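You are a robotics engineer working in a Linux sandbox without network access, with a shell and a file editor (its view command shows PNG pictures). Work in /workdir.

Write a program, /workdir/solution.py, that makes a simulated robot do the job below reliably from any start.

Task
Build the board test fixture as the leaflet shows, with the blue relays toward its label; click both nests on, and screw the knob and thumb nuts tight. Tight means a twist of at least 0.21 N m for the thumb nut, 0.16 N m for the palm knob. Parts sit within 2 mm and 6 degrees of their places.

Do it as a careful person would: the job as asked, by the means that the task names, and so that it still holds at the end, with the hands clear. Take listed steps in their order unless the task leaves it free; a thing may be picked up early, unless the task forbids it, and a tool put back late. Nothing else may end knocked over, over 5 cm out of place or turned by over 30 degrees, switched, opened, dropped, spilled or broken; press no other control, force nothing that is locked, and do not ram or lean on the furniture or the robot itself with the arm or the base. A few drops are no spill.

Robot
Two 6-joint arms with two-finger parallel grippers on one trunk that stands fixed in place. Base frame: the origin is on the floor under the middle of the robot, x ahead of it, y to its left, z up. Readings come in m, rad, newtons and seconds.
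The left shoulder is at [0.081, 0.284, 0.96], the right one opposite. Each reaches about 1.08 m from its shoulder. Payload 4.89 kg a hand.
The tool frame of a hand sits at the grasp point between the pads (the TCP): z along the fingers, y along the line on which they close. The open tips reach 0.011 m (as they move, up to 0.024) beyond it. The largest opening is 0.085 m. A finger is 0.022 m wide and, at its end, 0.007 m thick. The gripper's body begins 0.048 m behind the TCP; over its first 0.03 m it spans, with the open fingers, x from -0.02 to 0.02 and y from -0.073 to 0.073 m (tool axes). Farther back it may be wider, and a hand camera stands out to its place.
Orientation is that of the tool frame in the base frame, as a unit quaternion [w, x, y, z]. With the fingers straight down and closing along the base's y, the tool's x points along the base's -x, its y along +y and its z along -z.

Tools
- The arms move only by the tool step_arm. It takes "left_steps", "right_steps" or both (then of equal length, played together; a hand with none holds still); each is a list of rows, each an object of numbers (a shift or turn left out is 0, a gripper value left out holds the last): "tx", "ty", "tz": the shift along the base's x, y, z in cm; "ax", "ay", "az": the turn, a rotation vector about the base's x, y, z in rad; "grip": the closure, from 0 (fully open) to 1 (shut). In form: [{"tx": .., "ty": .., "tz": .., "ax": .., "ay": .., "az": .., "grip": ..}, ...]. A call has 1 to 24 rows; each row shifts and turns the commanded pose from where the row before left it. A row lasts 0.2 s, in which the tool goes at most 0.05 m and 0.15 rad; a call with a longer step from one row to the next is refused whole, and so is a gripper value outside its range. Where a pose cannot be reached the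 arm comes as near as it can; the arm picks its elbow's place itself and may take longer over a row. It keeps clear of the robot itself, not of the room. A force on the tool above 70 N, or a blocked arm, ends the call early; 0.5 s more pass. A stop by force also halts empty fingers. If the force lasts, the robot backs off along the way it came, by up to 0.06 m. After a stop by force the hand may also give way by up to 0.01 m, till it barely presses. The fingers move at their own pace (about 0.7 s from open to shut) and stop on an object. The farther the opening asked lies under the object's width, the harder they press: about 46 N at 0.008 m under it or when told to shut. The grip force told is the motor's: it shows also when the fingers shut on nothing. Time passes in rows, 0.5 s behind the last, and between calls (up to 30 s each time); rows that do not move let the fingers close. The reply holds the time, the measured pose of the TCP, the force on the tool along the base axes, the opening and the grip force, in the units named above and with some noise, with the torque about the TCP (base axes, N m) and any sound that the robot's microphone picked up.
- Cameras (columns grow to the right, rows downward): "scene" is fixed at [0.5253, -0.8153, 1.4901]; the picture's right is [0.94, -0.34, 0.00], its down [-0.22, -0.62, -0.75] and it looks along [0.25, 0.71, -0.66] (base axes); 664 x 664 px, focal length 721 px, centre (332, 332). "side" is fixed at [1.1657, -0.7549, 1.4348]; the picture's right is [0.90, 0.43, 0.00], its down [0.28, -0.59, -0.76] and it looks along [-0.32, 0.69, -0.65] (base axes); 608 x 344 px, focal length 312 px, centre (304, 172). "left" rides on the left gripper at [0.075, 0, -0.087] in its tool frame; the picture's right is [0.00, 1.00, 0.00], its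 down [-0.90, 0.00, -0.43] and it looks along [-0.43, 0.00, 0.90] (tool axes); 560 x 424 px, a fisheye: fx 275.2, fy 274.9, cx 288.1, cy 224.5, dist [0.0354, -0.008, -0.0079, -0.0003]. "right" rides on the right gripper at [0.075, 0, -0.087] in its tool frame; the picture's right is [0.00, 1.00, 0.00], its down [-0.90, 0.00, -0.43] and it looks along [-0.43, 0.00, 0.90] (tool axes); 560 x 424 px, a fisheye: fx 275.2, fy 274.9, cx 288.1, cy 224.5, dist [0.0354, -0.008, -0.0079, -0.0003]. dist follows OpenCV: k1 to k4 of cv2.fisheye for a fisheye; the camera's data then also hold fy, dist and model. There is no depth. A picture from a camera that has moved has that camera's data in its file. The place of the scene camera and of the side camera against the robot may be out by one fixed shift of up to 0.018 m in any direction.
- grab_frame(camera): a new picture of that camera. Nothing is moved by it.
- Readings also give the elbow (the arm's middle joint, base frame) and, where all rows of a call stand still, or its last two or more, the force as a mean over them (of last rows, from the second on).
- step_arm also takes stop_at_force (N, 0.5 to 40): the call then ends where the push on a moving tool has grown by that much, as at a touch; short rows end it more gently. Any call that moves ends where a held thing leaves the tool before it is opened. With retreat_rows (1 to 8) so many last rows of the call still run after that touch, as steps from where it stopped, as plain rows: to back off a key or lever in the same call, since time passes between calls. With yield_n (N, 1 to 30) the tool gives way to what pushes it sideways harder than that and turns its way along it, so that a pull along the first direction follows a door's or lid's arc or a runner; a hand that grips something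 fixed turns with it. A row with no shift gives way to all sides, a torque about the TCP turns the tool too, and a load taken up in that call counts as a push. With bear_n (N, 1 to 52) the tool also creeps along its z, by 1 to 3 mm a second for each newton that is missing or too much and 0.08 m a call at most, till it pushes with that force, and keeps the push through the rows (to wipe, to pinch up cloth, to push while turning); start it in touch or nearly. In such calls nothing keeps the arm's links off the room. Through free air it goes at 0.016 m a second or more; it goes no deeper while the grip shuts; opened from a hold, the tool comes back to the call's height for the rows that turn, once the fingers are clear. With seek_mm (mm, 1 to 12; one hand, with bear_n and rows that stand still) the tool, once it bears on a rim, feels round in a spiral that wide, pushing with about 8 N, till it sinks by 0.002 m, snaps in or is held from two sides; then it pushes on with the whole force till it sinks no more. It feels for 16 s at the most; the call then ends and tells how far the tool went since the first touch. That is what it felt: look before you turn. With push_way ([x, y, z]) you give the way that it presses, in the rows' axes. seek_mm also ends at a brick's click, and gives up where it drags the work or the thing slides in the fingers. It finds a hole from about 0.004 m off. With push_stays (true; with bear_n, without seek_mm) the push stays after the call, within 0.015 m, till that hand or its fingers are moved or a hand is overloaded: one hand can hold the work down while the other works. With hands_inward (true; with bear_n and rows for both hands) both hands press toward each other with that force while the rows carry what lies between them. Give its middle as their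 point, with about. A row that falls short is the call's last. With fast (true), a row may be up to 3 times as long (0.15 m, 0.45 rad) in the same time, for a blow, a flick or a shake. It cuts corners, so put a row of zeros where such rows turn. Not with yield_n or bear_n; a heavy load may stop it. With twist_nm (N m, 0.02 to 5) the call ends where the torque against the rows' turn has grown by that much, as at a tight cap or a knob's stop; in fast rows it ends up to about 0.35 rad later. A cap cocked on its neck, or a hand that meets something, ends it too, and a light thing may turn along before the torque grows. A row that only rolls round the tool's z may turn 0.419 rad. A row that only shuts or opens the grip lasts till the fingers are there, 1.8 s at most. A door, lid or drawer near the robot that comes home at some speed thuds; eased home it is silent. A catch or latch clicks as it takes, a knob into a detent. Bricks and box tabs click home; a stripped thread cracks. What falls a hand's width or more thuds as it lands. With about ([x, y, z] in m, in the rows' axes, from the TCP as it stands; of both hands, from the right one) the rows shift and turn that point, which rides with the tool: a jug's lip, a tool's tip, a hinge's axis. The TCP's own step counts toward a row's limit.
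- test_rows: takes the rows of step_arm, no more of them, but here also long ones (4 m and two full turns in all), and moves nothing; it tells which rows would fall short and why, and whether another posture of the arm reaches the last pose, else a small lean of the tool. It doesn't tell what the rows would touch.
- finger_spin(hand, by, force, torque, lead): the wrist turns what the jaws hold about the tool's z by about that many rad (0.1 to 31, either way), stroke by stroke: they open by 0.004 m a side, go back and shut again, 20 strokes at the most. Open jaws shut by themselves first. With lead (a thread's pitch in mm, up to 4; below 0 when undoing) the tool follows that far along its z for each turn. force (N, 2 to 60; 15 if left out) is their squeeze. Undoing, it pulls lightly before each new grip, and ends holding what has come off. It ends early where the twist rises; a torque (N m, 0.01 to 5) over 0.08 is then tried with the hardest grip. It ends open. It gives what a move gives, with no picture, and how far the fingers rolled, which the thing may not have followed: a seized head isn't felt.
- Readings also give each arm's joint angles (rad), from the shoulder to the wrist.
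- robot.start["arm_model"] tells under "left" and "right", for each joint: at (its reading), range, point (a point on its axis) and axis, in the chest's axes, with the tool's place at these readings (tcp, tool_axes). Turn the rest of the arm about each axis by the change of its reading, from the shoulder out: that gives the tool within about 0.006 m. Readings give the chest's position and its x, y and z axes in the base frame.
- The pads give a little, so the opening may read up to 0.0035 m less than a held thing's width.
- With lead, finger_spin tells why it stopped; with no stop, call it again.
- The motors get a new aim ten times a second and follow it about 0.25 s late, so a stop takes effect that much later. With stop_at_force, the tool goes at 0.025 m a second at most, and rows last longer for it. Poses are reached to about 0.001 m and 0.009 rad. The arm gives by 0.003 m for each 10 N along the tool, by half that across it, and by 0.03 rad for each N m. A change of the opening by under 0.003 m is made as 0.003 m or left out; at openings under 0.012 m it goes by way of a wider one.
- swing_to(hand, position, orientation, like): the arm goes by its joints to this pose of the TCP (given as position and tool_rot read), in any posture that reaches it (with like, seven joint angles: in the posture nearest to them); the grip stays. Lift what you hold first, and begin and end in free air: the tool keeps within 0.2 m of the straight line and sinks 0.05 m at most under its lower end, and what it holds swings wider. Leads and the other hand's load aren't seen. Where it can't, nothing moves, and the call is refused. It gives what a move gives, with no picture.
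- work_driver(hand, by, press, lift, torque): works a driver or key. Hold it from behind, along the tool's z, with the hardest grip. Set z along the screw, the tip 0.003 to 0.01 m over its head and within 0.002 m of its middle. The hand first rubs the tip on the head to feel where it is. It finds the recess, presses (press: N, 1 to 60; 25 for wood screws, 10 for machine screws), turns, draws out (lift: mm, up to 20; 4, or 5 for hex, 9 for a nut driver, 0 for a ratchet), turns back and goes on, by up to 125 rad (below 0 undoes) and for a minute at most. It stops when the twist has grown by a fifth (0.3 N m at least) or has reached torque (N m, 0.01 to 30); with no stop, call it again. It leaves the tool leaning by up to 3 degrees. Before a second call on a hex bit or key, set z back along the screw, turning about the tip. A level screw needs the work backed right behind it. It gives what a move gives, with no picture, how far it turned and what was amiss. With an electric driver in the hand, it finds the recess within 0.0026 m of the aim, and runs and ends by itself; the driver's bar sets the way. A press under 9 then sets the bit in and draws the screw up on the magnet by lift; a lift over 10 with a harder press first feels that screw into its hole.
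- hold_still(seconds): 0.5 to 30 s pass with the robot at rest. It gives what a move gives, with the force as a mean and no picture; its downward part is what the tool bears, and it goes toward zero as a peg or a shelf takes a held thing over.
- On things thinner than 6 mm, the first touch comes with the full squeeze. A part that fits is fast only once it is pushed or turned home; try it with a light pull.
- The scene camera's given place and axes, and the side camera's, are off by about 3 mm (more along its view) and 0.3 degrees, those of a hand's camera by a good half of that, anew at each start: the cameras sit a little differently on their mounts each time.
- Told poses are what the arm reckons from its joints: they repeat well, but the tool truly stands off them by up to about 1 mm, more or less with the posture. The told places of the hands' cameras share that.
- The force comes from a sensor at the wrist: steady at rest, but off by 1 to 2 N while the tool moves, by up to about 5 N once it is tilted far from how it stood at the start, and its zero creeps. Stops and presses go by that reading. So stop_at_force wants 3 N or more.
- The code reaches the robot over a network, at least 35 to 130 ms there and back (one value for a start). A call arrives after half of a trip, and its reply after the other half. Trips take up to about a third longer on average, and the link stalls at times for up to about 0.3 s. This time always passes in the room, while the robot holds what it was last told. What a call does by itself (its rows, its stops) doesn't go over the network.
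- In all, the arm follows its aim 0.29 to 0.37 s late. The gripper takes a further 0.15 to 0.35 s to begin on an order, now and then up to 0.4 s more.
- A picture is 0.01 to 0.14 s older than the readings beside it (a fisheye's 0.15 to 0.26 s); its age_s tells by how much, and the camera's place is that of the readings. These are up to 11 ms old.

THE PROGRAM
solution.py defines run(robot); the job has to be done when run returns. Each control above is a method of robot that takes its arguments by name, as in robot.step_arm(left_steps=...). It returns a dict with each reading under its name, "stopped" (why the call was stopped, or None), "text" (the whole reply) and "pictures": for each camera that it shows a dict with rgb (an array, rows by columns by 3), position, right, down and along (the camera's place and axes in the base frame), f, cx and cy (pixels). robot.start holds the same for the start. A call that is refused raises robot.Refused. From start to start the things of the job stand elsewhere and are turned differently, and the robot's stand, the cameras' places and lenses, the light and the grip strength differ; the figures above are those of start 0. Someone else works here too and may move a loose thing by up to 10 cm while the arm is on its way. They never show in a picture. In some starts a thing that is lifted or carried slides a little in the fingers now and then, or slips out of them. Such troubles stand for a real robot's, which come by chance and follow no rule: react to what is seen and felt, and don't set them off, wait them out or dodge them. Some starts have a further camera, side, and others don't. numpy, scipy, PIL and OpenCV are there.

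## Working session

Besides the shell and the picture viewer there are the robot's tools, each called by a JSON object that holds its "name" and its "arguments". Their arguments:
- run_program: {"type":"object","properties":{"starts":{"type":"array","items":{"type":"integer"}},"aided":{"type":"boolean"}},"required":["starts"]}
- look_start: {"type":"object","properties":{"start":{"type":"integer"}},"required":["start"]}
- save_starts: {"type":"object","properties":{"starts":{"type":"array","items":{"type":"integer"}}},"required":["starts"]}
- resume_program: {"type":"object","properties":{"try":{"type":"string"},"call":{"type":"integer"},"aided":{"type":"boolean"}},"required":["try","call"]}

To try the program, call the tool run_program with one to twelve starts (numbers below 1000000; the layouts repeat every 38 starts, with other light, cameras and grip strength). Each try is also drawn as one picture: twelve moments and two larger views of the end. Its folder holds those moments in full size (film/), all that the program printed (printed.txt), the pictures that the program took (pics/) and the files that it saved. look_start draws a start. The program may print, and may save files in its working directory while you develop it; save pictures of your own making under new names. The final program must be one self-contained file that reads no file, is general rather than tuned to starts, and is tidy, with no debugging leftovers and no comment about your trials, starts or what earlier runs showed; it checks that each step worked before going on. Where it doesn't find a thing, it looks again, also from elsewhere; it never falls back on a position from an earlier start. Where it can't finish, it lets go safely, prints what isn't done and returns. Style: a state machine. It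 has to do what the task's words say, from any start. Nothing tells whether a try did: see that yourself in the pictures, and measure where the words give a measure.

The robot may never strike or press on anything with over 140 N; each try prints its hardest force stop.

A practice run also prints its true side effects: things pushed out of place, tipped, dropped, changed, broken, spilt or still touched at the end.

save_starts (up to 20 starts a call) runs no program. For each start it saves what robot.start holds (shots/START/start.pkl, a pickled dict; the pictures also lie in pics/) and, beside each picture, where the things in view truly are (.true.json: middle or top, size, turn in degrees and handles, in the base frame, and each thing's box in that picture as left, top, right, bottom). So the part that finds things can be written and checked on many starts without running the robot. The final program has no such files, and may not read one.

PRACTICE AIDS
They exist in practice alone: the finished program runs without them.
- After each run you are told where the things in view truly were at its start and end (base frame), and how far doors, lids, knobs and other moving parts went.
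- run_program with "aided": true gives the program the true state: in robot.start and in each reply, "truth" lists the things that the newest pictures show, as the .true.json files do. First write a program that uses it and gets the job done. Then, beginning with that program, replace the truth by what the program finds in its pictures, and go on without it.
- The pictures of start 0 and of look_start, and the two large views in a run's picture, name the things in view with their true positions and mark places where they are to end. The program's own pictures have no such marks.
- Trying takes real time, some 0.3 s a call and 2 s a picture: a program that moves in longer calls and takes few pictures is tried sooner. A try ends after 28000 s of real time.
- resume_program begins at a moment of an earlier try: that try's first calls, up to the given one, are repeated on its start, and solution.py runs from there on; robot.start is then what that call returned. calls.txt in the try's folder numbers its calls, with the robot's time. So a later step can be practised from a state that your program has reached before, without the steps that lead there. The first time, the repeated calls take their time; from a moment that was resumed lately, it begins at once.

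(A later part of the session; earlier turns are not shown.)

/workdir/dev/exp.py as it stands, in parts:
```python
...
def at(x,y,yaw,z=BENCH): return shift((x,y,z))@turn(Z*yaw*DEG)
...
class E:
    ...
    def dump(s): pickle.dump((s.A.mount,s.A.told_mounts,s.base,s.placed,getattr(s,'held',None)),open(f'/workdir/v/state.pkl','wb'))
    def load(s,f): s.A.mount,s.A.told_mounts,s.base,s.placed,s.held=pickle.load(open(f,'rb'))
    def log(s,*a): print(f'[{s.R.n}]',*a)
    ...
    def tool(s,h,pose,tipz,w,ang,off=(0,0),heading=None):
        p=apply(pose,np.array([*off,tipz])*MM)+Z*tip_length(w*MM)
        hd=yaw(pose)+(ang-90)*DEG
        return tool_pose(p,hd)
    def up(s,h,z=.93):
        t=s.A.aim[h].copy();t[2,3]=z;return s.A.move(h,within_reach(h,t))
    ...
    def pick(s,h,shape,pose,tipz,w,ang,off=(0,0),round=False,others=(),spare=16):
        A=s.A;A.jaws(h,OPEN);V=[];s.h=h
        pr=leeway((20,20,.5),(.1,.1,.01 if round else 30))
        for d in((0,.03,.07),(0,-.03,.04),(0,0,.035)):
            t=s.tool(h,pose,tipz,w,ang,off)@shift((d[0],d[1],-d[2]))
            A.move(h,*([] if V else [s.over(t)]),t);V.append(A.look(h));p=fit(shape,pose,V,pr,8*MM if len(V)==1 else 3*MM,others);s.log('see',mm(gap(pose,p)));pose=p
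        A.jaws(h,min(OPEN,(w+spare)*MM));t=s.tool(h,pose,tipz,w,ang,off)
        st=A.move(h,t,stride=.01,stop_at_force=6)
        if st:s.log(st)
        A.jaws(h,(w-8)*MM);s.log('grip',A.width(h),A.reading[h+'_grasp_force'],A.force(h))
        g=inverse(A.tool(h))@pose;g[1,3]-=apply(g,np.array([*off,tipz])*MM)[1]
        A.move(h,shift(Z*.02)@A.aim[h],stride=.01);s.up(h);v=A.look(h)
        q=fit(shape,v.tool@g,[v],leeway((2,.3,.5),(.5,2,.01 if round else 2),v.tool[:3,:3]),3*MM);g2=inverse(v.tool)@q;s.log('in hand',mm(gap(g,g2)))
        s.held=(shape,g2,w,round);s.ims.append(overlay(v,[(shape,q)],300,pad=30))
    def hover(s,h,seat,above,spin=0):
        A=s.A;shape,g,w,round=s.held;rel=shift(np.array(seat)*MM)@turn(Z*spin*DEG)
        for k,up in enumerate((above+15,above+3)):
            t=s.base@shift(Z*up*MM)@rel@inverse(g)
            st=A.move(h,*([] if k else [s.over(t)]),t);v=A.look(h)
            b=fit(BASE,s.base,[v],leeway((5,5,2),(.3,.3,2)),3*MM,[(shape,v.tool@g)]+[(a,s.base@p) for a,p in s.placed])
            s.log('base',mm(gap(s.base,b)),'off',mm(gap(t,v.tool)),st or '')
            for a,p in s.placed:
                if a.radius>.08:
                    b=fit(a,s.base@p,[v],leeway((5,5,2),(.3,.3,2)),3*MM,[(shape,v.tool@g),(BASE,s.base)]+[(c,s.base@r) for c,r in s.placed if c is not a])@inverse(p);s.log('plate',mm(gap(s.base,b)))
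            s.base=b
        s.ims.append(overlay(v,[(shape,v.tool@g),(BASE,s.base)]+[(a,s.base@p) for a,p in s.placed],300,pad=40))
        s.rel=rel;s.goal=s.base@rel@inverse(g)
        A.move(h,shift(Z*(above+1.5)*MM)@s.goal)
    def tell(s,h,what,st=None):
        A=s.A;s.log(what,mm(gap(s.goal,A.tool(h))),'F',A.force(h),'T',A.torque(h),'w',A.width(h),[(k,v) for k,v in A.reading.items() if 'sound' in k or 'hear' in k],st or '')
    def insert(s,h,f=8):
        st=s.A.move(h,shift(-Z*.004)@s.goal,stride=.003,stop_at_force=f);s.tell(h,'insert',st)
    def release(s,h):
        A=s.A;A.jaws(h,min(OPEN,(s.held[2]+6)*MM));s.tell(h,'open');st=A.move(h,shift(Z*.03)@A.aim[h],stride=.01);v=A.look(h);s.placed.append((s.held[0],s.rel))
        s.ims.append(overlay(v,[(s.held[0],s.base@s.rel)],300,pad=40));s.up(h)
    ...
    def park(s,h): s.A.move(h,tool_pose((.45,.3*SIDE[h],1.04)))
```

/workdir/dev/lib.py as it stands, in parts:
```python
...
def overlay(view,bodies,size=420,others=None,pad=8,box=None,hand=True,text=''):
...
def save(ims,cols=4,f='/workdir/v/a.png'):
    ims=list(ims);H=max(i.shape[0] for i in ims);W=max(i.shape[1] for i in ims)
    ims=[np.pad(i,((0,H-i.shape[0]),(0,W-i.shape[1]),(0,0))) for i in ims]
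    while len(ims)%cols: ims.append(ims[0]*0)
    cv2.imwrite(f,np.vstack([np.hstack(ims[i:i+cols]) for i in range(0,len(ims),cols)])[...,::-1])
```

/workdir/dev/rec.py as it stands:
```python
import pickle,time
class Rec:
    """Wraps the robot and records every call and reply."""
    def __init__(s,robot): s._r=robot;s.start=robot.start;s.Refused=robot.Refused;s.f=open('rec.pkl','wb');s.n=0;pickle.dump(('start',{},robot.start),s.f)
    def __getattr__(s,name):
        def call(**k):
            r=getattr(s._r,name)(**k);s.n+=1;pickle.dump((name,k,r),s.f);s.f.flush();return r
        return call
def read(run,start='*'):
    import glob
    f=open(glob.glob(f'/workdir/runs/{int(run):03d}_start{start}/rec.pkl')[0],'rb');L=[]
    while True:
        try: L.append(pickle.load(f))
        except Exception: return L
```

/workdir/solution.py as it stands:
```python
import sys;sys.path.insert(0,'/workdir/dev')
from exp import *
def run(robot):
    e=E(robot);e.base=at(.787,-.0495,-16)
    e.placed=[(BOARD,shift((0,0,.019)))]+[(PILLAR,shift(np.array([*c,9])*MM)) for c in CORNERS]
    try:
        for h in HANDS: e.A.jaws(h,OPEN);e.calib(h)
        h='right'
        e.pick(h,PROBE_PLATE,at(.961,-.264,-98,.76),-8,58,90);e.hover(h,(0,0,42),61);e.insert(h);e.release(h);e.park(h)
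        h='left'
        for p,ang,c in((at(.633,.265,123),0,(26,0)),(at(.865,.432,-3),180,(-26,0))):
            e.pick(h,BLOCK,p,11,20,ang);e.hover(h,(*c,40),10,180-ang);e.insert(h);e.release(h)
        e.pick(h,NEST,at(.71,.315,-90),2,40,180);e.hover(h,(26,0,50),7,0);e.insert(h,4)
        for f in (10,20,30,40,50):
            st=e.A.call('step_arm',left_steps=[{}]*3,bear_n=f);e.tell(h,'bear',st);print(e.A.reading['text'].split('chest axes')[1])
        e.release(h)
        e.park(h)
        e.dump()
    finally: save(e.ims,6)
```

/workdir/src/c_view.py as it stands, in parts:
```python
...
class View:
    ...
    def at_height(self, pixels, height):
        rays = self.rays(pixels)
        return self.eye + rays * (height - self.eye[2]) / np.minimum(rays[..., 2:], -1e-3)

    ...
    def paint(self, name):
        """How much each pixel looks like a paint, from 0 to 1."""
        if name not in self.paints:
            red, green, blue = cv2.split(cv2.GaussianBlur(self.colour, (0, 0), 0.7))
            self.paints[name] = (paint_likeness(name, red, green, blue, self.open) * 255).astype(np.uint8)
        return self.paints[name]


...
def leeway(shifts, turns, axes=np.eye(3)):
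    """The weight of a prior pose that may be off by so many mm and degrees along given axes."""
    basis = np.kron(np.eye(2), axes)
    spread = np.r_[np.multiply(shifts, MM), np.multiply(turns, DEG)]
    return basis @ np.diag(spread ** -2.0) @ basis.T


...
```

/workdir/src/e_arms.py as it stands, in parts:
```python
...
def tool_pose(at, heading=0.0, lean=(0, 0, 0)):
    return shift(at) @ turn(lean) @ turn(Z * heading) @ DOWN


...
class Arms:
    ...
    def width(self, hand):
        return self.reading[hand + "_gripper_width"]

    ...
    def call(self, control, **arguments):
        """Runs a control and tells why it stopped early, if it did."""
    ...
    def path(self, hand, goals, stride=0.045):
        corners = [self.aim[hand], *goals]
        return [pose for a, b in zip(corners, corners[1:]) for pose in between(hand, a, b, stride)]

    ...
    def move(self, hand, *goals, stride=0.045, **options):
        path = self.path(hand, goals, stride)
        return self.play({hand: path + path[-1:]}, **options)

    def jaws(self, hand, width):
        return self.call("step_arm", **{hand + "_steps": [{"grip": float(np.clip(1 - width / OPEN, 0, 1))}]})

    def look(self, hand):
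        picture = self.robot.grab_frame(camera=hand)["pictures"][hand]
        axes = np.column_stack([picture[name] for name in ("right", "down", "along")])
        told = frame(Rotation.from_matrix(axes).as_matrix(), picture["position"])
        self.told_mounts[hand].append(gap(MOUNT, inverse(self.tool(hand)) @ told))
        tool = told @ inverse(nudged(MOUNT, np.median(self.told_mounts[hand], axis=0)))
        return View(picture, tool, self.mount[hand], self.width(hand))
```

View /workdir/v/a.png

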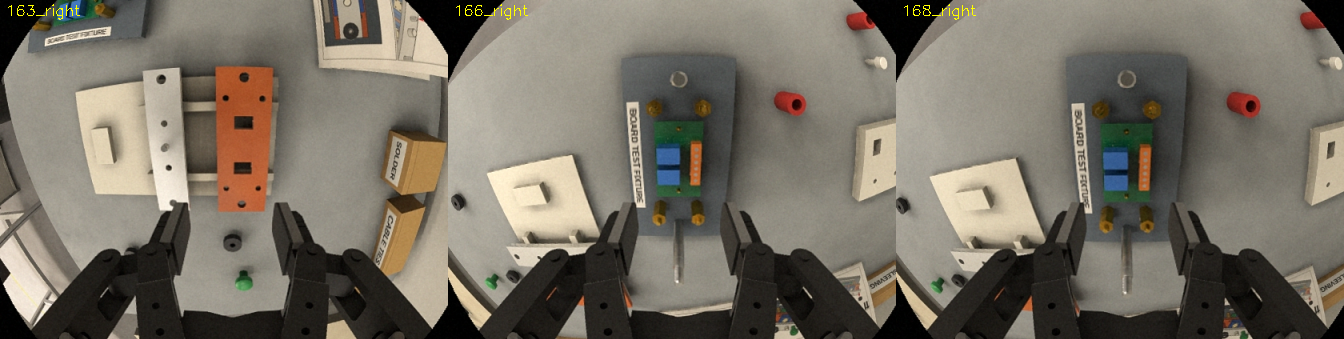

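```bash
cd /workdir && python3 - <<'E'
s=open('dev/exp.py').read()
s=s.replace("s.up(h);v=A.look(h)\n","s.up(h);v=A.look(h)\n        if A.width(h)<(w-4)*MM: s.log('LOST');return s.pick(h,shape,pose,tipz,w,ang,off,round,others,spare)\n")
s=s.replace("A.reading.items() if 'sound' in k or 'hear' in k],st or '')","A.reading.items() if k not in s.R.start and not any(x in k for x in('allow','mean','stopped'))],(st or '')[30:60])")
open('dev/exp.py','w').write(s)
s=open('solution.py').read()
s=s.replace(";print(e.A.reading['text'].split('chest axes')[1])","").replace("-8,58,90","-4,58,90")
open('solution.py','w').write(s)
E
```

```text
(no output)
```

{"name": "resume_program", "arguments": {"try": "006_start0", "call": 119}}

```text
start 0: the program ran to its end; ended at 303 s after 103 calls; force stops 0; side effects: none; picture: runs/008_start0/film.png
truly, at the start (base frame, m): fixture base middle [0.787, -0.049, 0.791], turned -16.0 degrees; relay board middle [0.826, -0.411, 0.748], turned 70.0 degrees; brass pillar middle [0.699, 0.334, 0.771], turned -49.0 degrees; brass pillar middle [0.786, 0.132, 0.76], turned -132.0 degrees; brass pillar middle [0.723, 0.098, 0.76], turned 93.0 degrees; brass pillar middle [0.638, 0.151, 0.76], turned 19.0 degrees; probe plate middle [0.961, -0.264, 0.764], turned -98.0 degrees; press plate middle [0.872, -0.251, 0.769], turned -98.0 degrees; probe block middle [0.633, 0.265, 0.749], turned 123.0 degrees; spring sleeve middle [0.759, 0.069, 0.755], turned -101.0 degrees; presser pin middle [0.816, 0.416, 0.756], turned -131.0 degrees; probe block middle [0.865, 0.432, 0.749], turned -3.0 degrees; spring sleeve middle [0.679, 0.184, 0.755], turned 175.0 degrees; presser pin middle [0.727, 0.194, 0.756], turned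 142.0 degrees; board nest middle [0.71, 0.315, 0.745], turned -90.0 degrees; thumb nut middle [0.924, -0.415, 0.747], turned 111.0 degrees
truly, at the end (base frame, m): fixture base middle [0.787, -0.049, 0.791], turned -16.0 degrees; relay board middle [0.788, -0.049, 0.768], turned -16.0 degrees; brass pillar middle [0.832, -0.081, 0.77], turned -45.0 degrees; brass pillar middle [0.742, -0.017, 0.77], turned -166.0 degrees; brass pillar middle [0.732, -0.054, 0.77], turned -44.0 degrees; probe plate middle [0.787, -0.05, 0.787], turned -16.0 degrees; press plate middle [0.872, -0.251, 0.769], turned -98.0 degrees; probe block middle [0.813, -0.057, 0.79], turned 164.0 degrees; spring sleeve middle [0.759, 0.069, 0.755], turned -101.0 degrees; presser pin middle [0.816, 0.416, 0.756], turned -131.0 degrees; probe block middle [0.763, -0.043, 0.79], turned -15.0 degrees; spring sleeve middle [0.679, 0.184, 0.755], turned 175.0 degrees; presser pin middle [0.727, 0.194, 0.756], turned 142.0 degrees; board nest middle [0.812, -0.057, 0.798], turned -16.0 degrees; thumb nut middle [0.924, -0.415, 0.747], turned 111.0 degrees; board nest middle [0.642, 0.446, 0.745], turned -19.0 degrees
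5 -0.02  2.35 -0.17]
[43] base [ 0.32  0.56  0.64  0.2  -0.02  0.51] off [ 0.59 -0.06 -0.11  0.04  0.3  -0.1 ] 
[43] plate [ 0.57  0.09  1.18  0.02 -0.03  0.18]
[45] base [-0.32  0.46 -0.24  0.18 -0.12  0.23] off [-0.16  0.06 -0.15 -0.13 -0.15  0.2 ] 
[45] plate [-0.   -0.02  0.24 -0.07 -0.01  0.  ]
[47] insert [0.13 0.13 0.53 0.01 0.24 0.19] F [0.1 0.  1.5] T [-0.03  0.01 -0.01] w 0.02 [] the force on the tool changed 
[48] open [0.13 0.13 0.63 0.01 0.24 0.19] F [-0.4  0.   0.2] T [ 0.   -0.03 -0.03] w 0.0259 [] 
[54] see [ 0.22  0.73 -0.27 -0.   -0.   -0.64]
[56] see [-0.13 -0.26  0.32 -0.   -0.    0.3 ]
[58] see [ 0.01 -0.06  0.1  -0.   -0.   -0.04]
[61] grip 0.02 36.0 [0.  0.  0.4]
[64] in hand [-0.49 -0.04  0.12  0.01  1.35 -0.13]
[66] base [-0.14  0.61 -0.45  0.23 -0.05  0.33] off [-0.21 -0.53  0.01  0.05 -0.2  -0.18] 
[66] plate [ 0.05  0.03 -0.02  0.01 -0.    0.08]
[68] base [-0.16  0.61 -0.29  0.27 -0.15  0.07] off [ 0.16 -0.4   0.08  0.02 -0.19 -0.28] 
[68] plate [ 0.05  0.03 -0.12  0.05 -0.01 -0.01]
[70] insert [0.05 0.28 0.41 0.04 0.13 0.04] F [-0.4  0.   1.4] T [-0.01 -0.07  0.  ] w 0.02 [] the force on the tool changed 
[71] open [0.15 0.28 0.41 0.04 0.12 0.2 ] F [-0.2 -0.2  0.4] T [ 0.04 -0.04 -0.01] w 0.0259 [] 
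[77] see [ 0.76 -0.72  0.2  -0.01 -0.02 -0.11]
[79] see [-0.59  0.27  0.75  0.01 -0.01  0.09]
[81] see [ 0.06  0.09  0.12 -0.   -0.04 -0.02]
[84] grip 0.04 40.6 [0.1 0.  0.8]
[87] in hand [-0.08 -0.08  0.79 -0.15 -0.39  0.01]
[89] base [-0.31  0.38 -0.34  0.18 -0.02  0.25] off [-0.87 -1.06  0.06 -0.36 -0.05 -0.24] 
[89] plate [-0.12 -0.06  0.09  0.08 -0.03 -0.01]
[91] base [-0.21  0.24 -0.51  0.07 -0.06  0.24] off [ 0.16  0.22  0.14  0.04 -0.22  0.27] 
[91] plate [ 0.03 -0.21 -0.2  -0.01  0.03  0.01]
[93] insert [ 0.17  0.42  6.29  0.08  0.11 -0.19] F [-0.5  0.2  1.3] T [-0.06 -0.09  0.01] w 0.04 [] the force on the tool changed 
[94] bear [ 0.47  0.42  5.39 -0.03 -0.69 -0.19] F [-6.   3.3  8.9] T [-0.17 -0.52  0.05] w 0.04 [] 
[95] bear [ 0.57  0.32  4.99 -0.26 -1.15 -0.12] F [-6.9  4.3 18.5] T [-0.24 -0.6   0.07] w 0.04 [] 
[96] bear [ 0.57  0.02  4.29 -0.32 -1.63 -0.03] F [-11.1   6.4  29.2] T [-0.25 -0.72  0.1 ] w 0.04 [] 
[97] bear [ 0.17 -0.08  3.69 -0.48 -2.18  0.04] F [-16.1   9.4  38.3] T [-0.33 -0.94  0.14] w 0.04 [] 
[98] bear [-0.03  0.22  2.49 -0.68 -3.05 -0.12] F [-24.8  13.5  48.6] T [-0.26 -1.35  0.01] w 0.04 [] 
[99] open [-0.63  0.12  0.19 -1.43 -4.92  0.11] F [-26.8  14.7  42.4] T [-0.7  -2.51  0.07] w 0.0448 []
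```

```bash
cd /workdir && grep -v see runs/008_start0/printed.txt | head -30 | cut -c1-170; tail -2 runs/008_start0/calls.txt; cp v/state.pkl v/s8.pkl
```

```text
[2] calib left [-0.94 -1.99 -1.19]
[4] calib right [ 0.47  0.27 -0.59]
[14] grip 0.0579 36.0 [-0.8  0.9  0.6]
[17] in hand [ 0.32  0.02  0.07  0.03 -0.18  0.03]
[19] base [0. 0. 0. 0. 0. 0.] off [0.43 0.26 0.18 0.01 0.08 0.11] 
[21] base [0. 0. 0. 0. 0. 0.] off [0.55 0.37 0.19 0.   0.08 0.15] 
[23] insert [ 0.17  0.21  1.33 -0.1  -0.12 -0.01] F [-0.1  0.7  0.8] T [-0.03 -0.07  0.01] w 0.0579 [] : the force on the tool change
[24] open [ 0.17  0.21  1.33 -0.1  -0.12 -0.01] F [-0.3  0.2  0.3] T [-0.02 -0.04 -0.01] w 0.064 [] 
[38] grip 0.02 36.5 [-0.1 -0.2  0.7]
[41] in hand [-0.05 -0.07  0.55 -0.02  2.35 -0.17]
[43] base [ 0.32  0.56  0.64  0.2  -0.02  0.51] off [ 0.59 -0.06 -0.11  0.04  0.3  -0.1 ] 
[43] plate [ 0.57  0.09  1.18  0.02 -0.03  0.18]
[45] base [-0.32  0.46 -0.24  0.18 -0.12  0.23] off [-0.16  0.06 -0.15 -0.13 -0.15  0.2 ] 
[45] plate [-0.   -0.02  0.24 -0.07 -0.01  0.  ]
[47] insert [0.13 0.13 0.53 0.01 0.24 0.19] F [0.1 0.  1.5] T [-0.03  0.01 -0.01] w 0.02 [] the force on the tool changed 
[48] open [0.13 0.13 0.63 0.01 0.24 0.19] F [-0.4  0.   0.2] T [ 0.   -0.03 -0.03] w 0.0259 [] 
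[61] grip 0.02 36.0 [0.  0.  0.4]
[64] in hand [-0.49 -0.04  0.12  0.01  1.35 -0.13]
[66] base [-0.14  0.61 -0.45  0.23 -0.05  0.33] off [-0.21 -0.53  0.01  0.05 -0.2  -0.18] 
[66] plate [ 0.05  0.03 -0.02  0.01 -0.    0.08]
[68] base [-0.16  0.61 -0.29  0.27 -0.15  0.07] off [ 0.16 -0.4   0.08  0.02 -0.19 -0.28] 
[68] plate [ 0.05  0.03 -0.12  0.05 -0.01 -0.01]
[70] insert [0.05 0.28 0.41 0.04 0.13 0.04] F [-0.4  0.   1.4] T [-0.01 -0.07  0.  ] w 0.02 [] the force on the tool changed 
[71] open [0.15 0.28 0.41 0.04 0.12 0.2 ] F [-0.2 -0.2  0.4] T [ 0.04 -0.04 -0.01] w 0.0259 [] 
[84] grip 0.04 40.6 [0.1 0.  0.8]
[87] in hand [-0.08 -0.08  0.79 -0.15 -0.39  0.01]
[89] base [-0.31  0.38 -0.34  0.18 -0.02  0.25] off [-0.87 -1.06  0.06 -0.36 -0.05 -0.24] 
[89] plate [-0.12 -0.06  0.09  0.08 -0.03 -0.01]
[91] base [-0.21  0.24 -0.51  0.07 -0.06  0.24] off [ 0.16  0.22  0.14  0.04 -0.22  0.27] 
[91] plate [ 0.03 -0.21 -0.2  -0.01  0.03  0.01]
221 299.9 s step_arm
222 303.2 s step_arm
```

View /workdir/v/a.png

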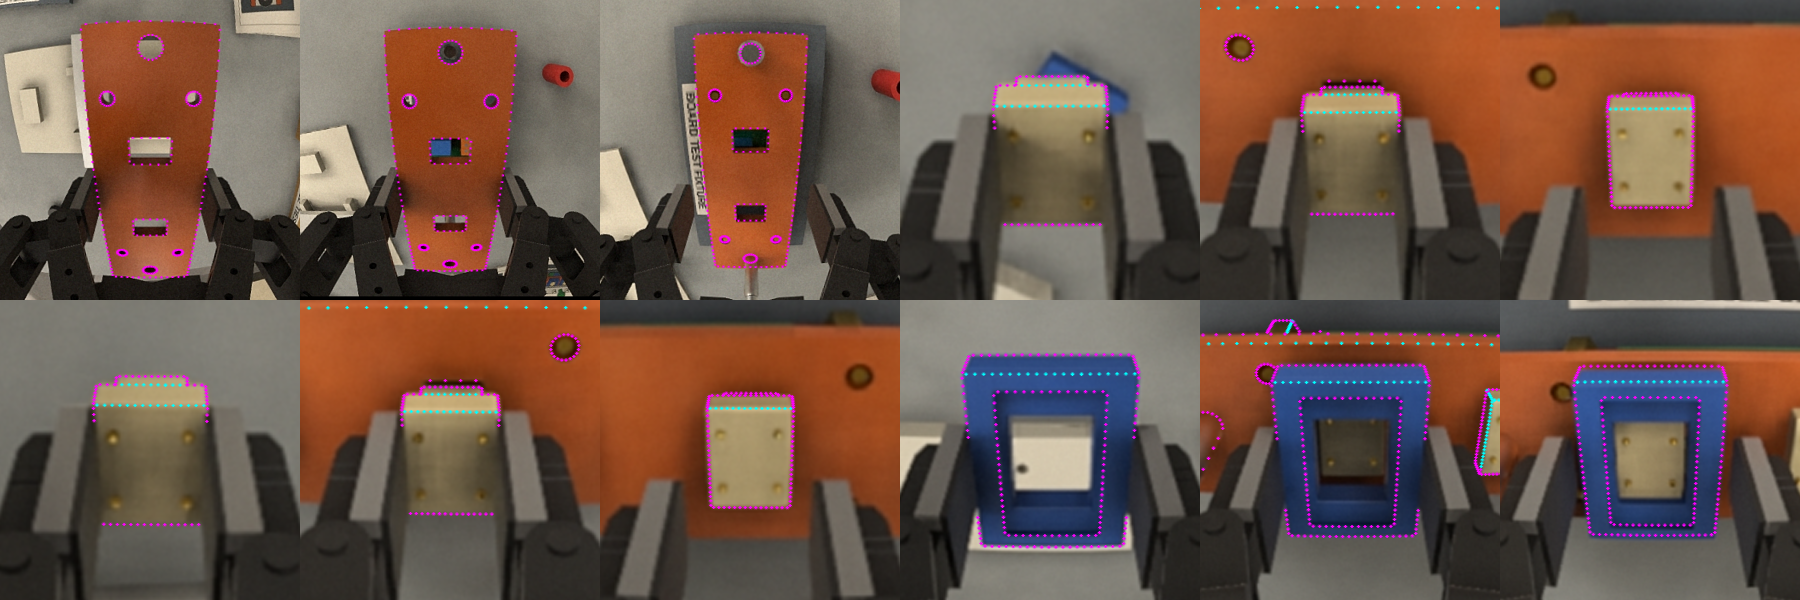

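```bash
cd /workdir && cat > solution.py <<'E'
import sys;sys.path.insert(0,'/workdir/dev')
from exp import *
def run(robot):
    e=E(robot);e.load('/workdir/v/s8.pkl');e.placed.pop()
    try:
        h='left'
        for p,ang,c in((at(.71,.315,-90),90,26),(at(.642,.446,-19),90,-26)):
            e.pick(h,NEST,p,2,54,ang);e.hover(h,(c,0,50),7,0);e.insert(h,4)
            for f in (8,15,22,30,38,46):
                st=e.A.call('step_arm',left_steps=[{}]*3,bear_n=f);e.tell(h,'bear',st)
            e.release(h)
        for p,c in((at(.759,.069,0),74),(at(.679,.184,0),-74)):
            e.pick(h,SLEEVE,p,14,20,90,round=True);e.hover(h,(c,0,50),53,0);e.insert(h);e.release(h)
        e.park(h);h='right'
        e.pick(h,PRESS_PLATE,at(.872,-.251,-98,.76),-4,40,90);e.hover(h,(0,0,80),23);e.insert(h);e.release(h);e.park(h)
        h='left'
        for p,c in((at(.816,.416,0),26),(at(.727,.194,0),-26)):
            e.pick(h,PIN,p,23,14,90,round=True);e.hover(h,(c,0,66),22,0);e.insert(h);e.release(h)
        e.park(h)
        e.dump()
        h='right';e.A.jaws(h,OPEN);e.A.move(h,tool_pose((.85,-.47,.9)));v=e.A.look(h)
        for c in('green','black'):
            n,l,st,ce=cv2.connectedComponentsWithStats(((v.paint(c)>128)&v.open).astype(np.uint8))
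            print(c,[(s[4],(v.at_height(p,.752+.01*(c=='green'))*1e3).round().tolist()) for s,p in zip(st[1:],ce[1:]) if s[4]>300])
    finally: save(e.ims,7)
E
sed -i "s/;s.log('see',mm(gap(pose,p)))//; s/s.log('base',mm(gap(s.base,b)),'off',mm(gap(t,v.tool)),st or '')/pass/;s/,300,pad/,250,pad/g" dev/exp.py
```

```text
(no output)
```

{"name": "resume_program", "arguments": {"try": "008_start0", "call": 193}}

```text
start 0: the program ran to its end; ended at 517 s after 180 calls; force stops 0; side effects: none; picture: runs/009_start0/film.png
truly, at the start (base frame, m): fixture base middle [0.787, -0.049, 0.791], turned -16.0 degrees; relay board middle [0.826, -0.411, 0.748], turned 70.0 degrees; brass pillar middle [0.699, 0.334, 0.771], turned -49.0 degrees; brass pillar middle [0.786, 0.132, 0.76], turned -132.0 degrees; brass pillar middle [0.723, 0.098, 0.76], turned 93.0 degrees; brass pillar middle [0.638, 0.151, 0.76], turned 19.0 degrees; probe plate middle [0.961, -0.264, 0.764], turned -98.0 degrees; press plate middle [0.872, -0.251, 0.769], turned -98.0 degrees; probe block middle [0.633, 0.265, 0.749], turned 123.0 degrees; spring sleeve middle [0.759, 0.069, 0.755], turned -101.0 degrees; presser pin middle [0.816, 0.416, 0.756], turned -131.0 degrees; probe block middle [0.865, 0.432, 0.749], turned -3.0 degrees; spring sleeve middle [0.679, 0.184, 0.755], turned 175.0 degrees; presser pin middle [0.727, 0.194, 0.756], turned 142.0 degrees; board nest middle [0.71, 0.315, 0.745], turned -90.0 degrees; thumb nut middle [0.924, -0.415, 0.747], turned 111.0 degrees
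truly, at the end (base frame, m): fixture base middle [0.787, -0.049, 0.791], turned -16.0 degrees; relay board middle [0.787, -0.049, 0.768], turned -16.0 degrees; brass pillar middle [0.832, -0.081, 0.77], turned -45.0 degrees; brass pillar middle [0.742, -0.017, 0.77], turned -166.0 degrees; brass pillar middle [0.732, -0.054, 0.77], turned -44.0 degrees; probe plate middle [0.787, -0.05, 0.787], turned -16.0 degrees; press plate middle [0.787, -0.05, 0.83], turned -16.0 degrees; probe block middle [0.812, -0.057, 0.79], turned 164.0 degrees; spring sleeve middle [0.811, -0.049, 0.811], turned -112.0 degrees; presser pin middle [0.812, -0.056, 0.834], turned -146.0 degrees; probe block middle [0.762, -0.043, 0.79], turned -16.0 degrees; spring sleeve middle [0.716, -0.029, 0.806], turned 160.0 degrees; presser pin middle [0.762, -0.043, 0.823], turned 126.0 degrees; board nest middle [0.812, -0.057, 0.797], turned -16.0 degrees; thumb nut middle [0.924, -0.415, 0.747], turned 111.0 degrees; board nest middle [0.762, -0.043, 0.797], turned -16.0 degrees
2  -0.04 -0.49  0.01  0.1   0.11]
[75] plate [ 0.13 -0.04  0.19  0.01  0.08  0.  ]
[78] insert [-17.78   9.63  45.47  -0.39  -1.11  -0.17] F [ 0.1 -0.2  0.1] T [0.04 0.02 0.  ] w 0.0195 [('left hand out of reach, approached as far as the arm can', 'row 1 (row 1: joint 3 at its end (1 is at the shoulder); short by 0.036 m and 0.017 rad)')] 
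[79] open [-17.78   9.73  45.57  -0.39  -1.11  -0.17] F [ 0.  -0.5  0.2] T [ 0.07 -0.01 -0.01] w 0.0264 [] 
[92] grip 0.02 36.5 [-0.1 -0.1  0.1]
[95] in hand [-0.09 -0.06  0.37 -0.07  0.4   0.  ]
[97] plate [-0.34  0.32  0.64  0.02 -0.01  0.23]
[99] plate [ 0.02 -0.16 -0.25 -0.03 -0.01 -0.15]
[101] insert [ 0.36  0.43 -0.56 -0.05  0.21 -0.01] F [-1.5  0.3  6.8] T [0.13 0.04 0.  ] w 0.02 [] 
[102] open [ 0.46  0.43 -0.56 -0.16  0.22 -0.01] F [ 0.  -0.3  0.5] T [ 0.03 -0.02 -0.01] w 0.0256 [] 
[116] grip 0.04 40.1 [-1.3 -0.7  0.2]
[119] in hand [-0.08  0.    0.5  -0.02 -0.19 -0.1 ]
[121] plate [0. 0. 0. 0. 0. 0.]
[123] plate [0. 0. 0. 0. 0. 0.]
[125] insert [-0.11  0.3   0.05  0.29 -0.33  0.06] F [-0.6  0.5  0.4] T [-0.06 -0.04 -0.01] w 0.04 [] : the force on the tool change
[126] open [-0.11  0.2   0.05  0.29 -0.33  0.06] F [-0.1  0.3 -0.5] T [-0.03 -0.03 -0.01] w 0.0461 [] 
[140] grip 0.0136 33.3 [ 0.  -0.3  0.6]
[143] in hand [-0.29  0.35  0.01 -0.61  0.64 -0.  ]
[145] plate [ 0.71 -0.19  0.59 -0.03 -0.05 -0.1 ]
[145] plate [-0.83  0.08 -0.41  0.11  0.22  0.17]
[147] plate [ 1.02 -0.2   0.41 -0.03 -0.04 -0.25]
[147] plate [-0.24  0.04  0.06  0.11  0.17 -0.  ]
[149] insert [ 0.02 -0.34 10.53 -0.   -0.27 -0.18] F [ 0.1 -0.3  1.1] T [0.07 0.03 0.  ] w 0.0136 [] the force on the tool changed 
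[150] open [ 0.12 -0.34 10.53  0.17  0.17 -0.18] F [ 0.2 -0.2  0.5] T [0.03 0.02 0.02] w 0.0203 [] 
[163] grip 0.0141 33.9 [ 0.1 -0.3  0.4]
[166] in hand [ 0.29  0.    0.19 -0.03  0.35  0.  ]
[168] plate [ 0.75  0.12  0.43 -0.02 -0.01 -0.19]
[168] plate [ 0.09  0.12 -0.67  0.1   0.28  0.07]
[170] plate [ 0.36  0.12  0.68 -0.02 -0.04 -0.16]
[170] plate [-0.5  -0.09  0.01  0.15  0.35 -0.23]
[172] insert [-0.17  0.4   0.69 -0.09 -0.24 -0.36] F [0.3 0.9 1.4] T [0.02 0.01 0.01] w 0.0136 []  the force on the tool changed
[173] open [-0.27  0.4   0.69 -0.09 -0.24 -0.36] F [ 0.  -0.1  0.3] T [ 0.01 -0.01  0.01] w 0.0203 [] 
green [(np.int32(770), [932.0, -498.0, 762.0])]
black [(np.int32(1001), [754.0, -426.0, 752.0]), (np.int32(3123), [854.0, -733.0, 752.0]), (np.int32(619), [923.0, -416.0, 752.0]), (np.int32(3886), [1224.0, -465.0, 752.0])]
```

```bash
cd /workdir && head -36 runs/009_start0/printed.txt | cut -c1-190; tail -2 runs/009_start0/calls.txt; cp v/state.pkl v/s9.pkl
```

```text
[10] grip 0.0541 44.9 [-0.3  0.2  0.3]
[13] in hand [-0.06 -0.05  0.61  0.14  1.15  0.04]
[15] plate [0.01 0.32 0.28 0.03 0.   0.13]
[17] plate [-0.24  0.18  0.07  0.01  0.05 -0.08]
[19] insert [ 0.44 -0.14  1.82 -0.08  0.05 -0.07] F [-0.1 -0.1  1. ] T [ 0.03  0.03 -0.01] w 0.0541 [] the force on the tool changed 
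[20] bear [ 0.54 -0.34  1.52 -0.08  0.05 -0.07] F [-0.4  0.   6.6] T [0.04 0.06 0.  ] w 0.0541 [] 
[21] bear [ 0.94 -0.54  1.42 -0.1  -0.07 -0.07] F [-2.   1.1 13.7] T [ 0.06  0.13 -0.01] w 0.0541 [] 
[22] bear [ 0.64 -0.54  1.12 -0.12 -0.18  0.04] F [-2.   1.2 20.3] T [0.08 0.13 0.  ] w 0.0541 [] 
[23] bear [ 0.74 -0.54  0.72 -0.26 -0.39  0.04] F [-4.6  2.7 28.8] T [0.11 0.13 0.  ] w 0.0541 [] 
[24] bear [ 0.54 -0.14 -0.68 -0.16 -0.52 -0.07] F [-9.7  5.3 36.2] T [0.12 0.12 0.01] w 0.0541 [('heard', 'snap')] 
[25] bear [ 1.14 -0.64 -2.78 -0.31 -0.73  0.04] F [-8.8  5.1 42.9] T [0.12 0.16 0.01] w 0.0541 [] 
[26] open [ 1.04 -0.54 -2.68 -0.31 -0.73  0.04] F [-0.4 -0.2  0.3] T [ 0.02 -0.04 -0.01] w 0.06 [] 
[39] grip 0.0541 44.9 [-0.1 -0.1  0.3]
[42] in hand [-0.1  -0.02  0.06  0.12  0.03  0.04]
[44] plate [-0.06 -0.12 -0.03 -0.01 -0.03 -0.  ]
[46] plate [-0.19 -0.37 -0.01 -0.07 -0.04  0.02]
[48] insert [-0.16 -0.46  6.86 -0.02 -0.01  0.03] F [ 0.1 -0.3  1.2] T [0.04 0.04 0.  ] w 0.0541 [] the force on the tool changed 
[49] bear [ 0.34 -0.66  6.66 -0.01  0.1   0.03] F [-1.2  0.8  7.7] T [ 0.02  0.04 -0.02] w 0.0541 [] 
[50] bear [ 0.34  0.14 -0.34 -0.12  0.12  0.03] F [-1.   1.3  7. ] T [-0.01 -0.02  0.  ] w 0.0541 [('heard', 'snap')] 
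[51] bear [ 0.44  0.14 -0.34 -0.12  0.12  0.03] F [-4.2  3.2 22.1] T [0.05 0.14 0.  ] w 0.0541 [] 
[52] bear [ 0.44  0.14 -0.44 -0.04 -0.12  0.03] F [-6.2  6.5 29.5] T [ 0.05  0.1  -0.01] w 0.0541 [] 
[53] bear [ 0.64  0.04 -0.84 -0.1  -0.58  0.03] F [-6.5  6.7 35.5] T [0.12 0.02 0.  ] w 0.0541 [] 
[54] bear [ 1.04 -0.16 -3.24  0.01 -0.59 -0.08] F [-9.   8.1 43.6] T [ 0.15  0.04 -0.06] w 0.0541 [] 
[55] open [ 1.24 -0.16 -3.14  0.01 -0.59 -0.08] F [0.1 0.  0.4] T [0.01 0.   0.01] w 0.06 [] 
[68] grip 0.0195 35.5 [ 0.3 -0.2  0.4]
[71] in hand [-0.41 -0.11  0.18  0.05  0.41  0.  ]
[73] plate [ 0.2  -0.04 -0.49  0.01  0.1   0.11]
[75] plate [ 0.13 -0.04  0.19  0.01  0.08  0.  ]
[78] insert [-17.78   9.63  45.47  -0.39  -1.11  -0.17] F [ 0.1 -0.2  0.1] T [0.04 0.02 0.  ] w 0.0195 [('left hand out of reach, approached as far as the arm can', 'row 1 (row 1: joint 3 at
[79] open [-17.78   9.73  45.57  -0.39  -1.11  -0.17] F [ 0.  -0.5  0.2] T [ 0.07 -0.01 -0.01] w 0.0264 [] 
[92] grip 0.02 36.5 [-0.1 -0.1  0.1]
[95] in hand [-0.09 -0.06  0.37 -0.07  0.4   0.  ]
[97] plate [-0.34  0.32  0.64  0.02 -0.01  0.23]
[99] plate [ 0.02 -0.16 -0.25 -0.03 -0.01 -0.15]
[101] insert [ 0.36  0.43 -0.56 -0.05  0.21 -0.01] F [-1.5  0.3  6.8] T [0.13 0.04 0.  ] w 0.02 [] 
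[102] open [ 0.46  0.43 -0.56 -0.16  0.22 -0.01] F [ 0.  -0.3  0.5] T [ 0.03 -0.02 -0.01] w 0.0256 [] 
372 517.0 s step_arm
373 517.1 s grab_frame
```

View /workdir/v/a.png

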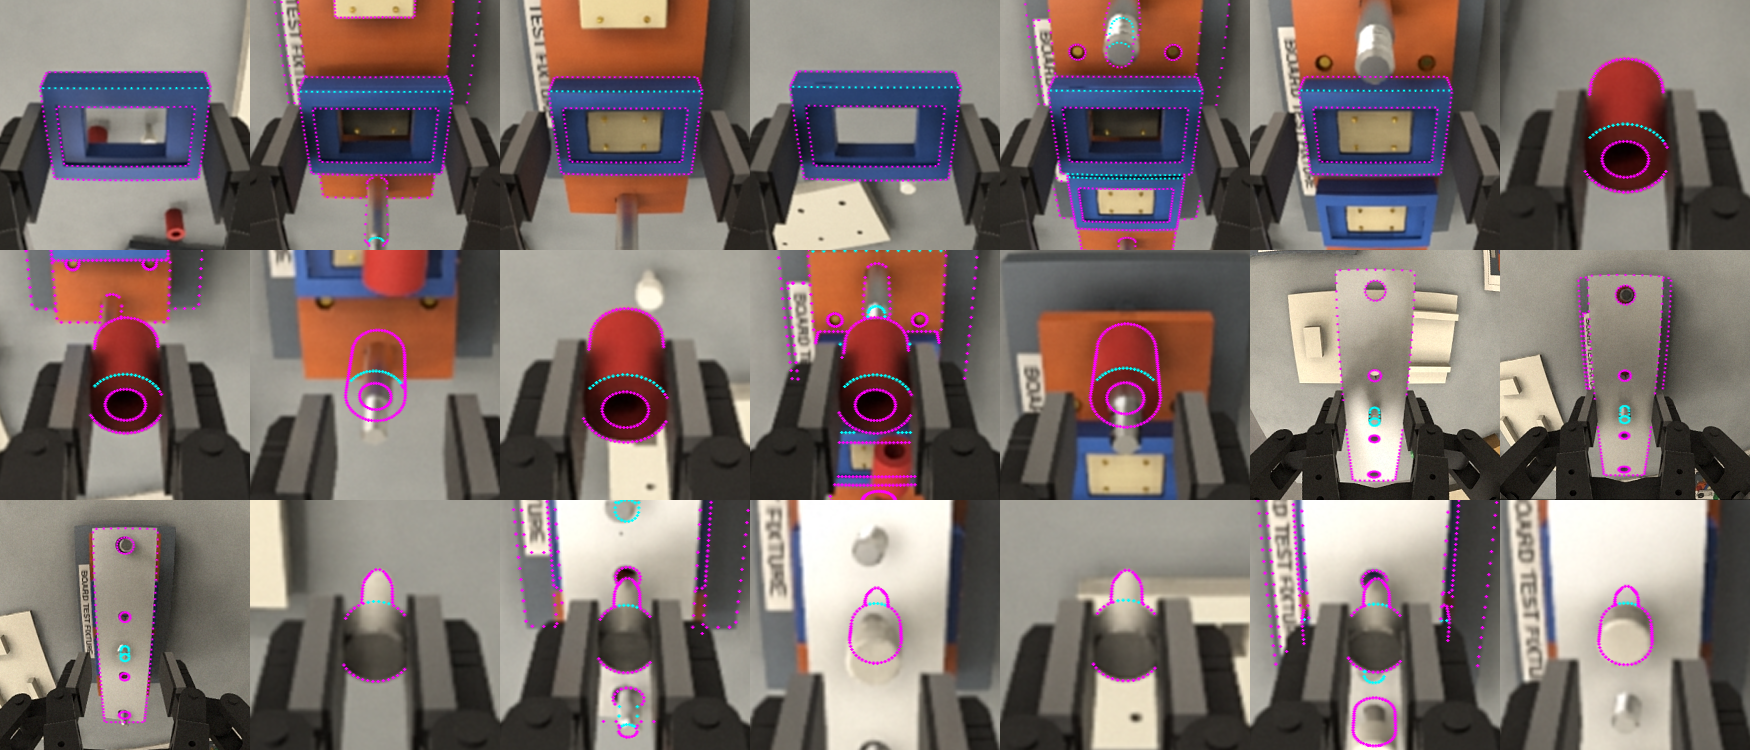

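```bash
cd /workdir && cat > solution.py <<'E'
import sys;sys.path.insert(0,'/workdir/dev')
from exp import *
def run(robot):
    e=E(robot);e.load('/workdir/v/s9.pkl');A=e.A
    try:
        h='right'
        e.pick(h,NUT,at(.754,-.426,0),3,27.5,90,round=True);e.hover(h,(-74,0,88),15,0);e.insert(h,4)
        st=A.call('step_arm',right_steps=[{}]*3,bear_n=6);e.tell(h,'bear',st)
        for k in range(3):
            st=A.call('step_arm',right_steps=[{'az':-.25}]*3,bear_n=6,twist_nm=.15);e.tell(h,'roll',st)
        for by in (6.28,6.28,25,31,31):
            st=A.call('finger_spin',hand=h,by=by,lead=1.5,torque=.3);e.tell(h,'spin');print(st,A.reading['time'])
            v=A.look(h);p=fit(NUT,v.tool@e.held[1],[v],leeway((.2,.2,5),(.01,.01,30)),4*MM);print('nut z',p[2,3]);e.ims.append(overlay(v,[(NUT,p)],250,pad=30))
            if st: break
        e.release(h)
        e.pick(h,KNOB,at(.932,-.498,0),17,29.5,90,round=True);e.hover(h,(0,0,88),11,0);e.insert(h,4)
        st=A.call('step_arm',right_steps=[{}]*3,bear_n=6);e.tell(h,'bear',st)
        e.dump()
    finally: save(e.ims,7)
E
sed -i "s/;s.log('plate',mm(gap(s.base,b)))//" dev/exp.py
```

```text
(no output)
```

{"name": "resume_program", "arguments": {"try": "009_start0", "call": 372}}

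```text
start 0: the program ran to its end; ended at 719 s after 53 calls; force stops 0; side effects: jig knob is still touched; picture: runs/010_start0/film.png
truly, at the start (base frame, m): fixture base middle [0.787, -0.049, 0.791], turned -16.0 degrees; relay board middle [0.826, -0.411, 0.748], turned 70.0 degrees; brass pillar middle [0.699, 0.334, 0.771], turned -49.0 degrees; brass pillar middle [0.786, 0.132, 0.76], turned -132.0 degrees; brass pillar middle [0.723, 0.098, 0.76], turned 93.0 degrees; brass pillar middle [0.638, 0.151, 0.76], turned 19.0 degrees; probe plate middle [0.961, -0.264, 0.764], turned -98.0 degrees; press plate middle [0.872, -0.251, 0.769], turned -98.0 degrees; probe block middle [0.633, 0.265, 0.749], turned 123.0 degrees; spring sleeve middle [0.759, 0.069, 0.755], turned -101.0 degrees; presser pin middle [0.816, 0.416, 0.756], turned -131.0 degrees; probe block middle [0.865, 0.432, 0.749], turned -3.0 degrees; spring sleeve middle [0.679, 0.184, 0.755], turned 175.0 degrees; presser pin middle [0.727, 0.194, 0.756], turned 142.0 degrees; board nest middle [0.71, 0.315, 0.745], turned -90.0 degrees; thumb nut middle [0.924, -0.415, 0.747], turned 111.0 degrees
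truly, at the end (base frame, m): fixture base middle [0.787, -0.049, 0.791], turned -16.0 degrees; relay board middle [0.787, -0.049, 0.768], turned -16.0 degrees; brass pillar middle [0.832, -0.082, 0.77], turned -45.0 degrees; brass pillar middle [0.732, -0.054, 0.77], turned -44.0 degrees; probe plate middle [0.787, -0.05, 0.787], turned -16.0 degrees; press plate middle [0.785, -0.049, 0.838], turned -16.0 degrees; probe block middle [0.812, -0.057, 0.79], turned 164.0 degrees; spring sleeve middle [0.827, -0.063, 0.818], turned 149.0 degrees; presser pin middle [0.811, -0.056, 0.833], turned -147.0 degrees; probe block middle [0.762, -0.043, 0.79], turned -16.0 degrees; spring sleeve middle [0.716, -0.03, 0.806], turned 160.0 degrees; presser pin middle [0.762, -0.042, 0.828], turned 113.0 degrees; board nest middle [0.812, -0.057, 0.797], turned -16.0 degrees; thumb nut middle [0.924, -0.415, 0.747], turned 111.0 degrees; board nest middle [0.762, -0.043, 0.797], turned -16.0 degrees; thumb nut middle [0.716, -0.029, 0.838], turned 178.0 degrees
[10] grip 0.0275 36.2 [-0.2  0.7 -0.3]
[13] in hand [-0.39 -0.05 -0.1  -0.16 -0.62  0.  ]
[19] insert [ 0.63  0.21  7.06 -0.21  0.04 -0.15] F [0.  0.7 0.5] T [-0.11 -0.07 -0.02] w 0.0272 []  the force on the tool changed
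[20] bear [ 0.63  0.21  7.06 -0.33 -0.06 -0.16] F [ 1.4 -0.3  5.2] T [-0.19 -0.09 -0.04] w 0.0272 [] 
[21] roll [  0.13  -0.19   6.86  -0.17   0.05 -42.7 ] F [-2.1 -1.2  4.5] T [-0.04  0.05  0.02] w 0.0272 [] 
[22] roll [ -0.47  -0.19   6.56  -0.03  -0.05 -85.61] F [-3.2 -2.8  6.2] T [-0.11 -0.04  0.01] w 0.0272 [] 
[23] roll [  -0.87    0.11    6.36   -0.23   -0.16 -128.5 ] F [-4.4 -0.1  6.4] T [-0.04 -0.01  0.01] w 0.0272 [] 
[24] spin [-0.67  0.31  5.46 -0.16 -3.39 51.75] F [ 0.2  0.9 -0.8] T [-0.14  0.02 -0.03] w 0.0408 [('fingers rolled', 6.283), ('strokes', 4)] 
None 584.1
nut z 0.8359459412381791
[26] spin [-0.77 -0.09  3.96  0.42 -3.58 52.1 ] F [-0.5  0.3 -1.1] T [-0.03 -0.1  -0.02] w 0.0387 [('fingers rolled', 6.283), ('strokes', 4)] 
None 615.6
nut z 0.8346970219805411
[28] spin [  -0.47    0.41   -1.24    1.04   -0.24 -103.06] F [-0.1 -0.4 -1.2] T [ 0.07 -0.04 -0.02] w 0.0387 [('fingers rolled', 15.254), ('strokes', 7)] 
the twist at the wrist rose to the torque asked for 686.3
nut z 0.8319930942106601
[30] open [  -0.47    0.41   -1.24    1.04   -0.24 -103.06] F [ 0.  -0.6 -1.3] T [ 0.1  -0.03 -0.01] w 0.0339 [] 
[43] grip 0.0291 35.9 [-0.9  0.4 -0.5]
[46] in hand [-0.19 -0.02  0.31  0.15 -0.45 -0.  ]
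[52] insert [ 0.3  -0.06 14.86  0.1   0.16  0.35] F [-0.6  0.7  0.7] T [-0.08 -0.09 -0.01] w 0.0291 []  the force on the tool changed
[53] bear [ 0.3  -0.06 14.86  0.08  0.05  0.35] F [-1.5  0.4  7. ] T [-0.14  0.   -0.01] w 0.0291 []
```

View /workdir/v/a.png

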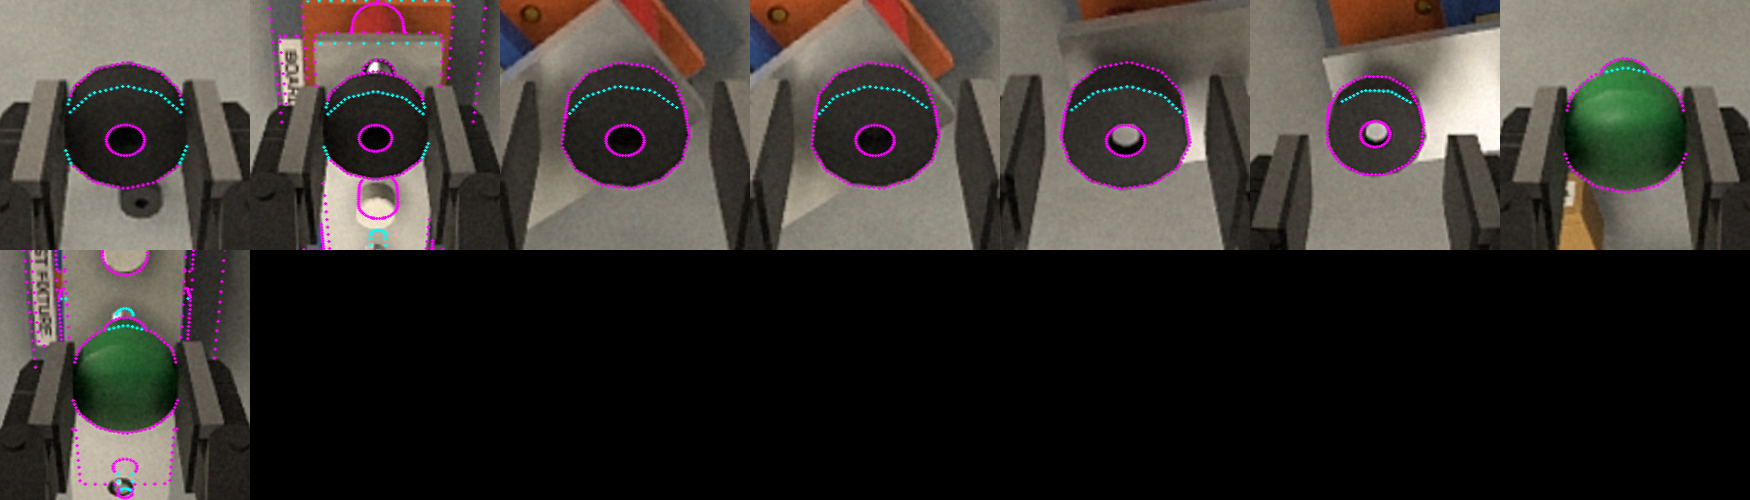

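```bash
cd /workdir && cat > solution.py <<'E'
import sys;sys.path.insert(0,'/workdir/dev')
from exp import *
def run(robot):
    e=E(robot);e.load('/workdir/v/s9.pkl');A=e.A;del e.placed[10:]
    try:
        h='left'
        e.pick(h,SLEEVE,at(.679,.184,0),14,20,90,round=True);e.hover(h,(-74,0,50),53,0);e.insert(h);e.release(h)
        e.park(h);h='right'
        e.pick(h,SLEEVE,at(.759,.069,0),14,20,90,round=True);e.hover(h,(74,0,50),53,0);e.insert(h);e.release(h)
        e.pick(h,PRESS_PLATE,at(.872,-.251,-98,.76),-4,40,90);e.hover(h,(0,0,80),23);e.insert(h);e.release(h);e.park(h)
        h='left'
        for p,c in((at(.816,.416,0),26),(at(.727,.194,0),-26)):
            e.pick(h,PIN,p,23,14,90,round=True);e.hover(h,(c,0,66),22,0);e.insert(h);e.release(h)
        e.park(h)
        h='right'
        e.pick(h,KNOB,at(.932,-.498,0),17,29.5,90,round=True);e.hover(h,(0,0,88),11,0);e.insert(h,4)
        e.dump();e.log('done')
    finally: save(e.ims,7)
E
```

```text
(no output)
```

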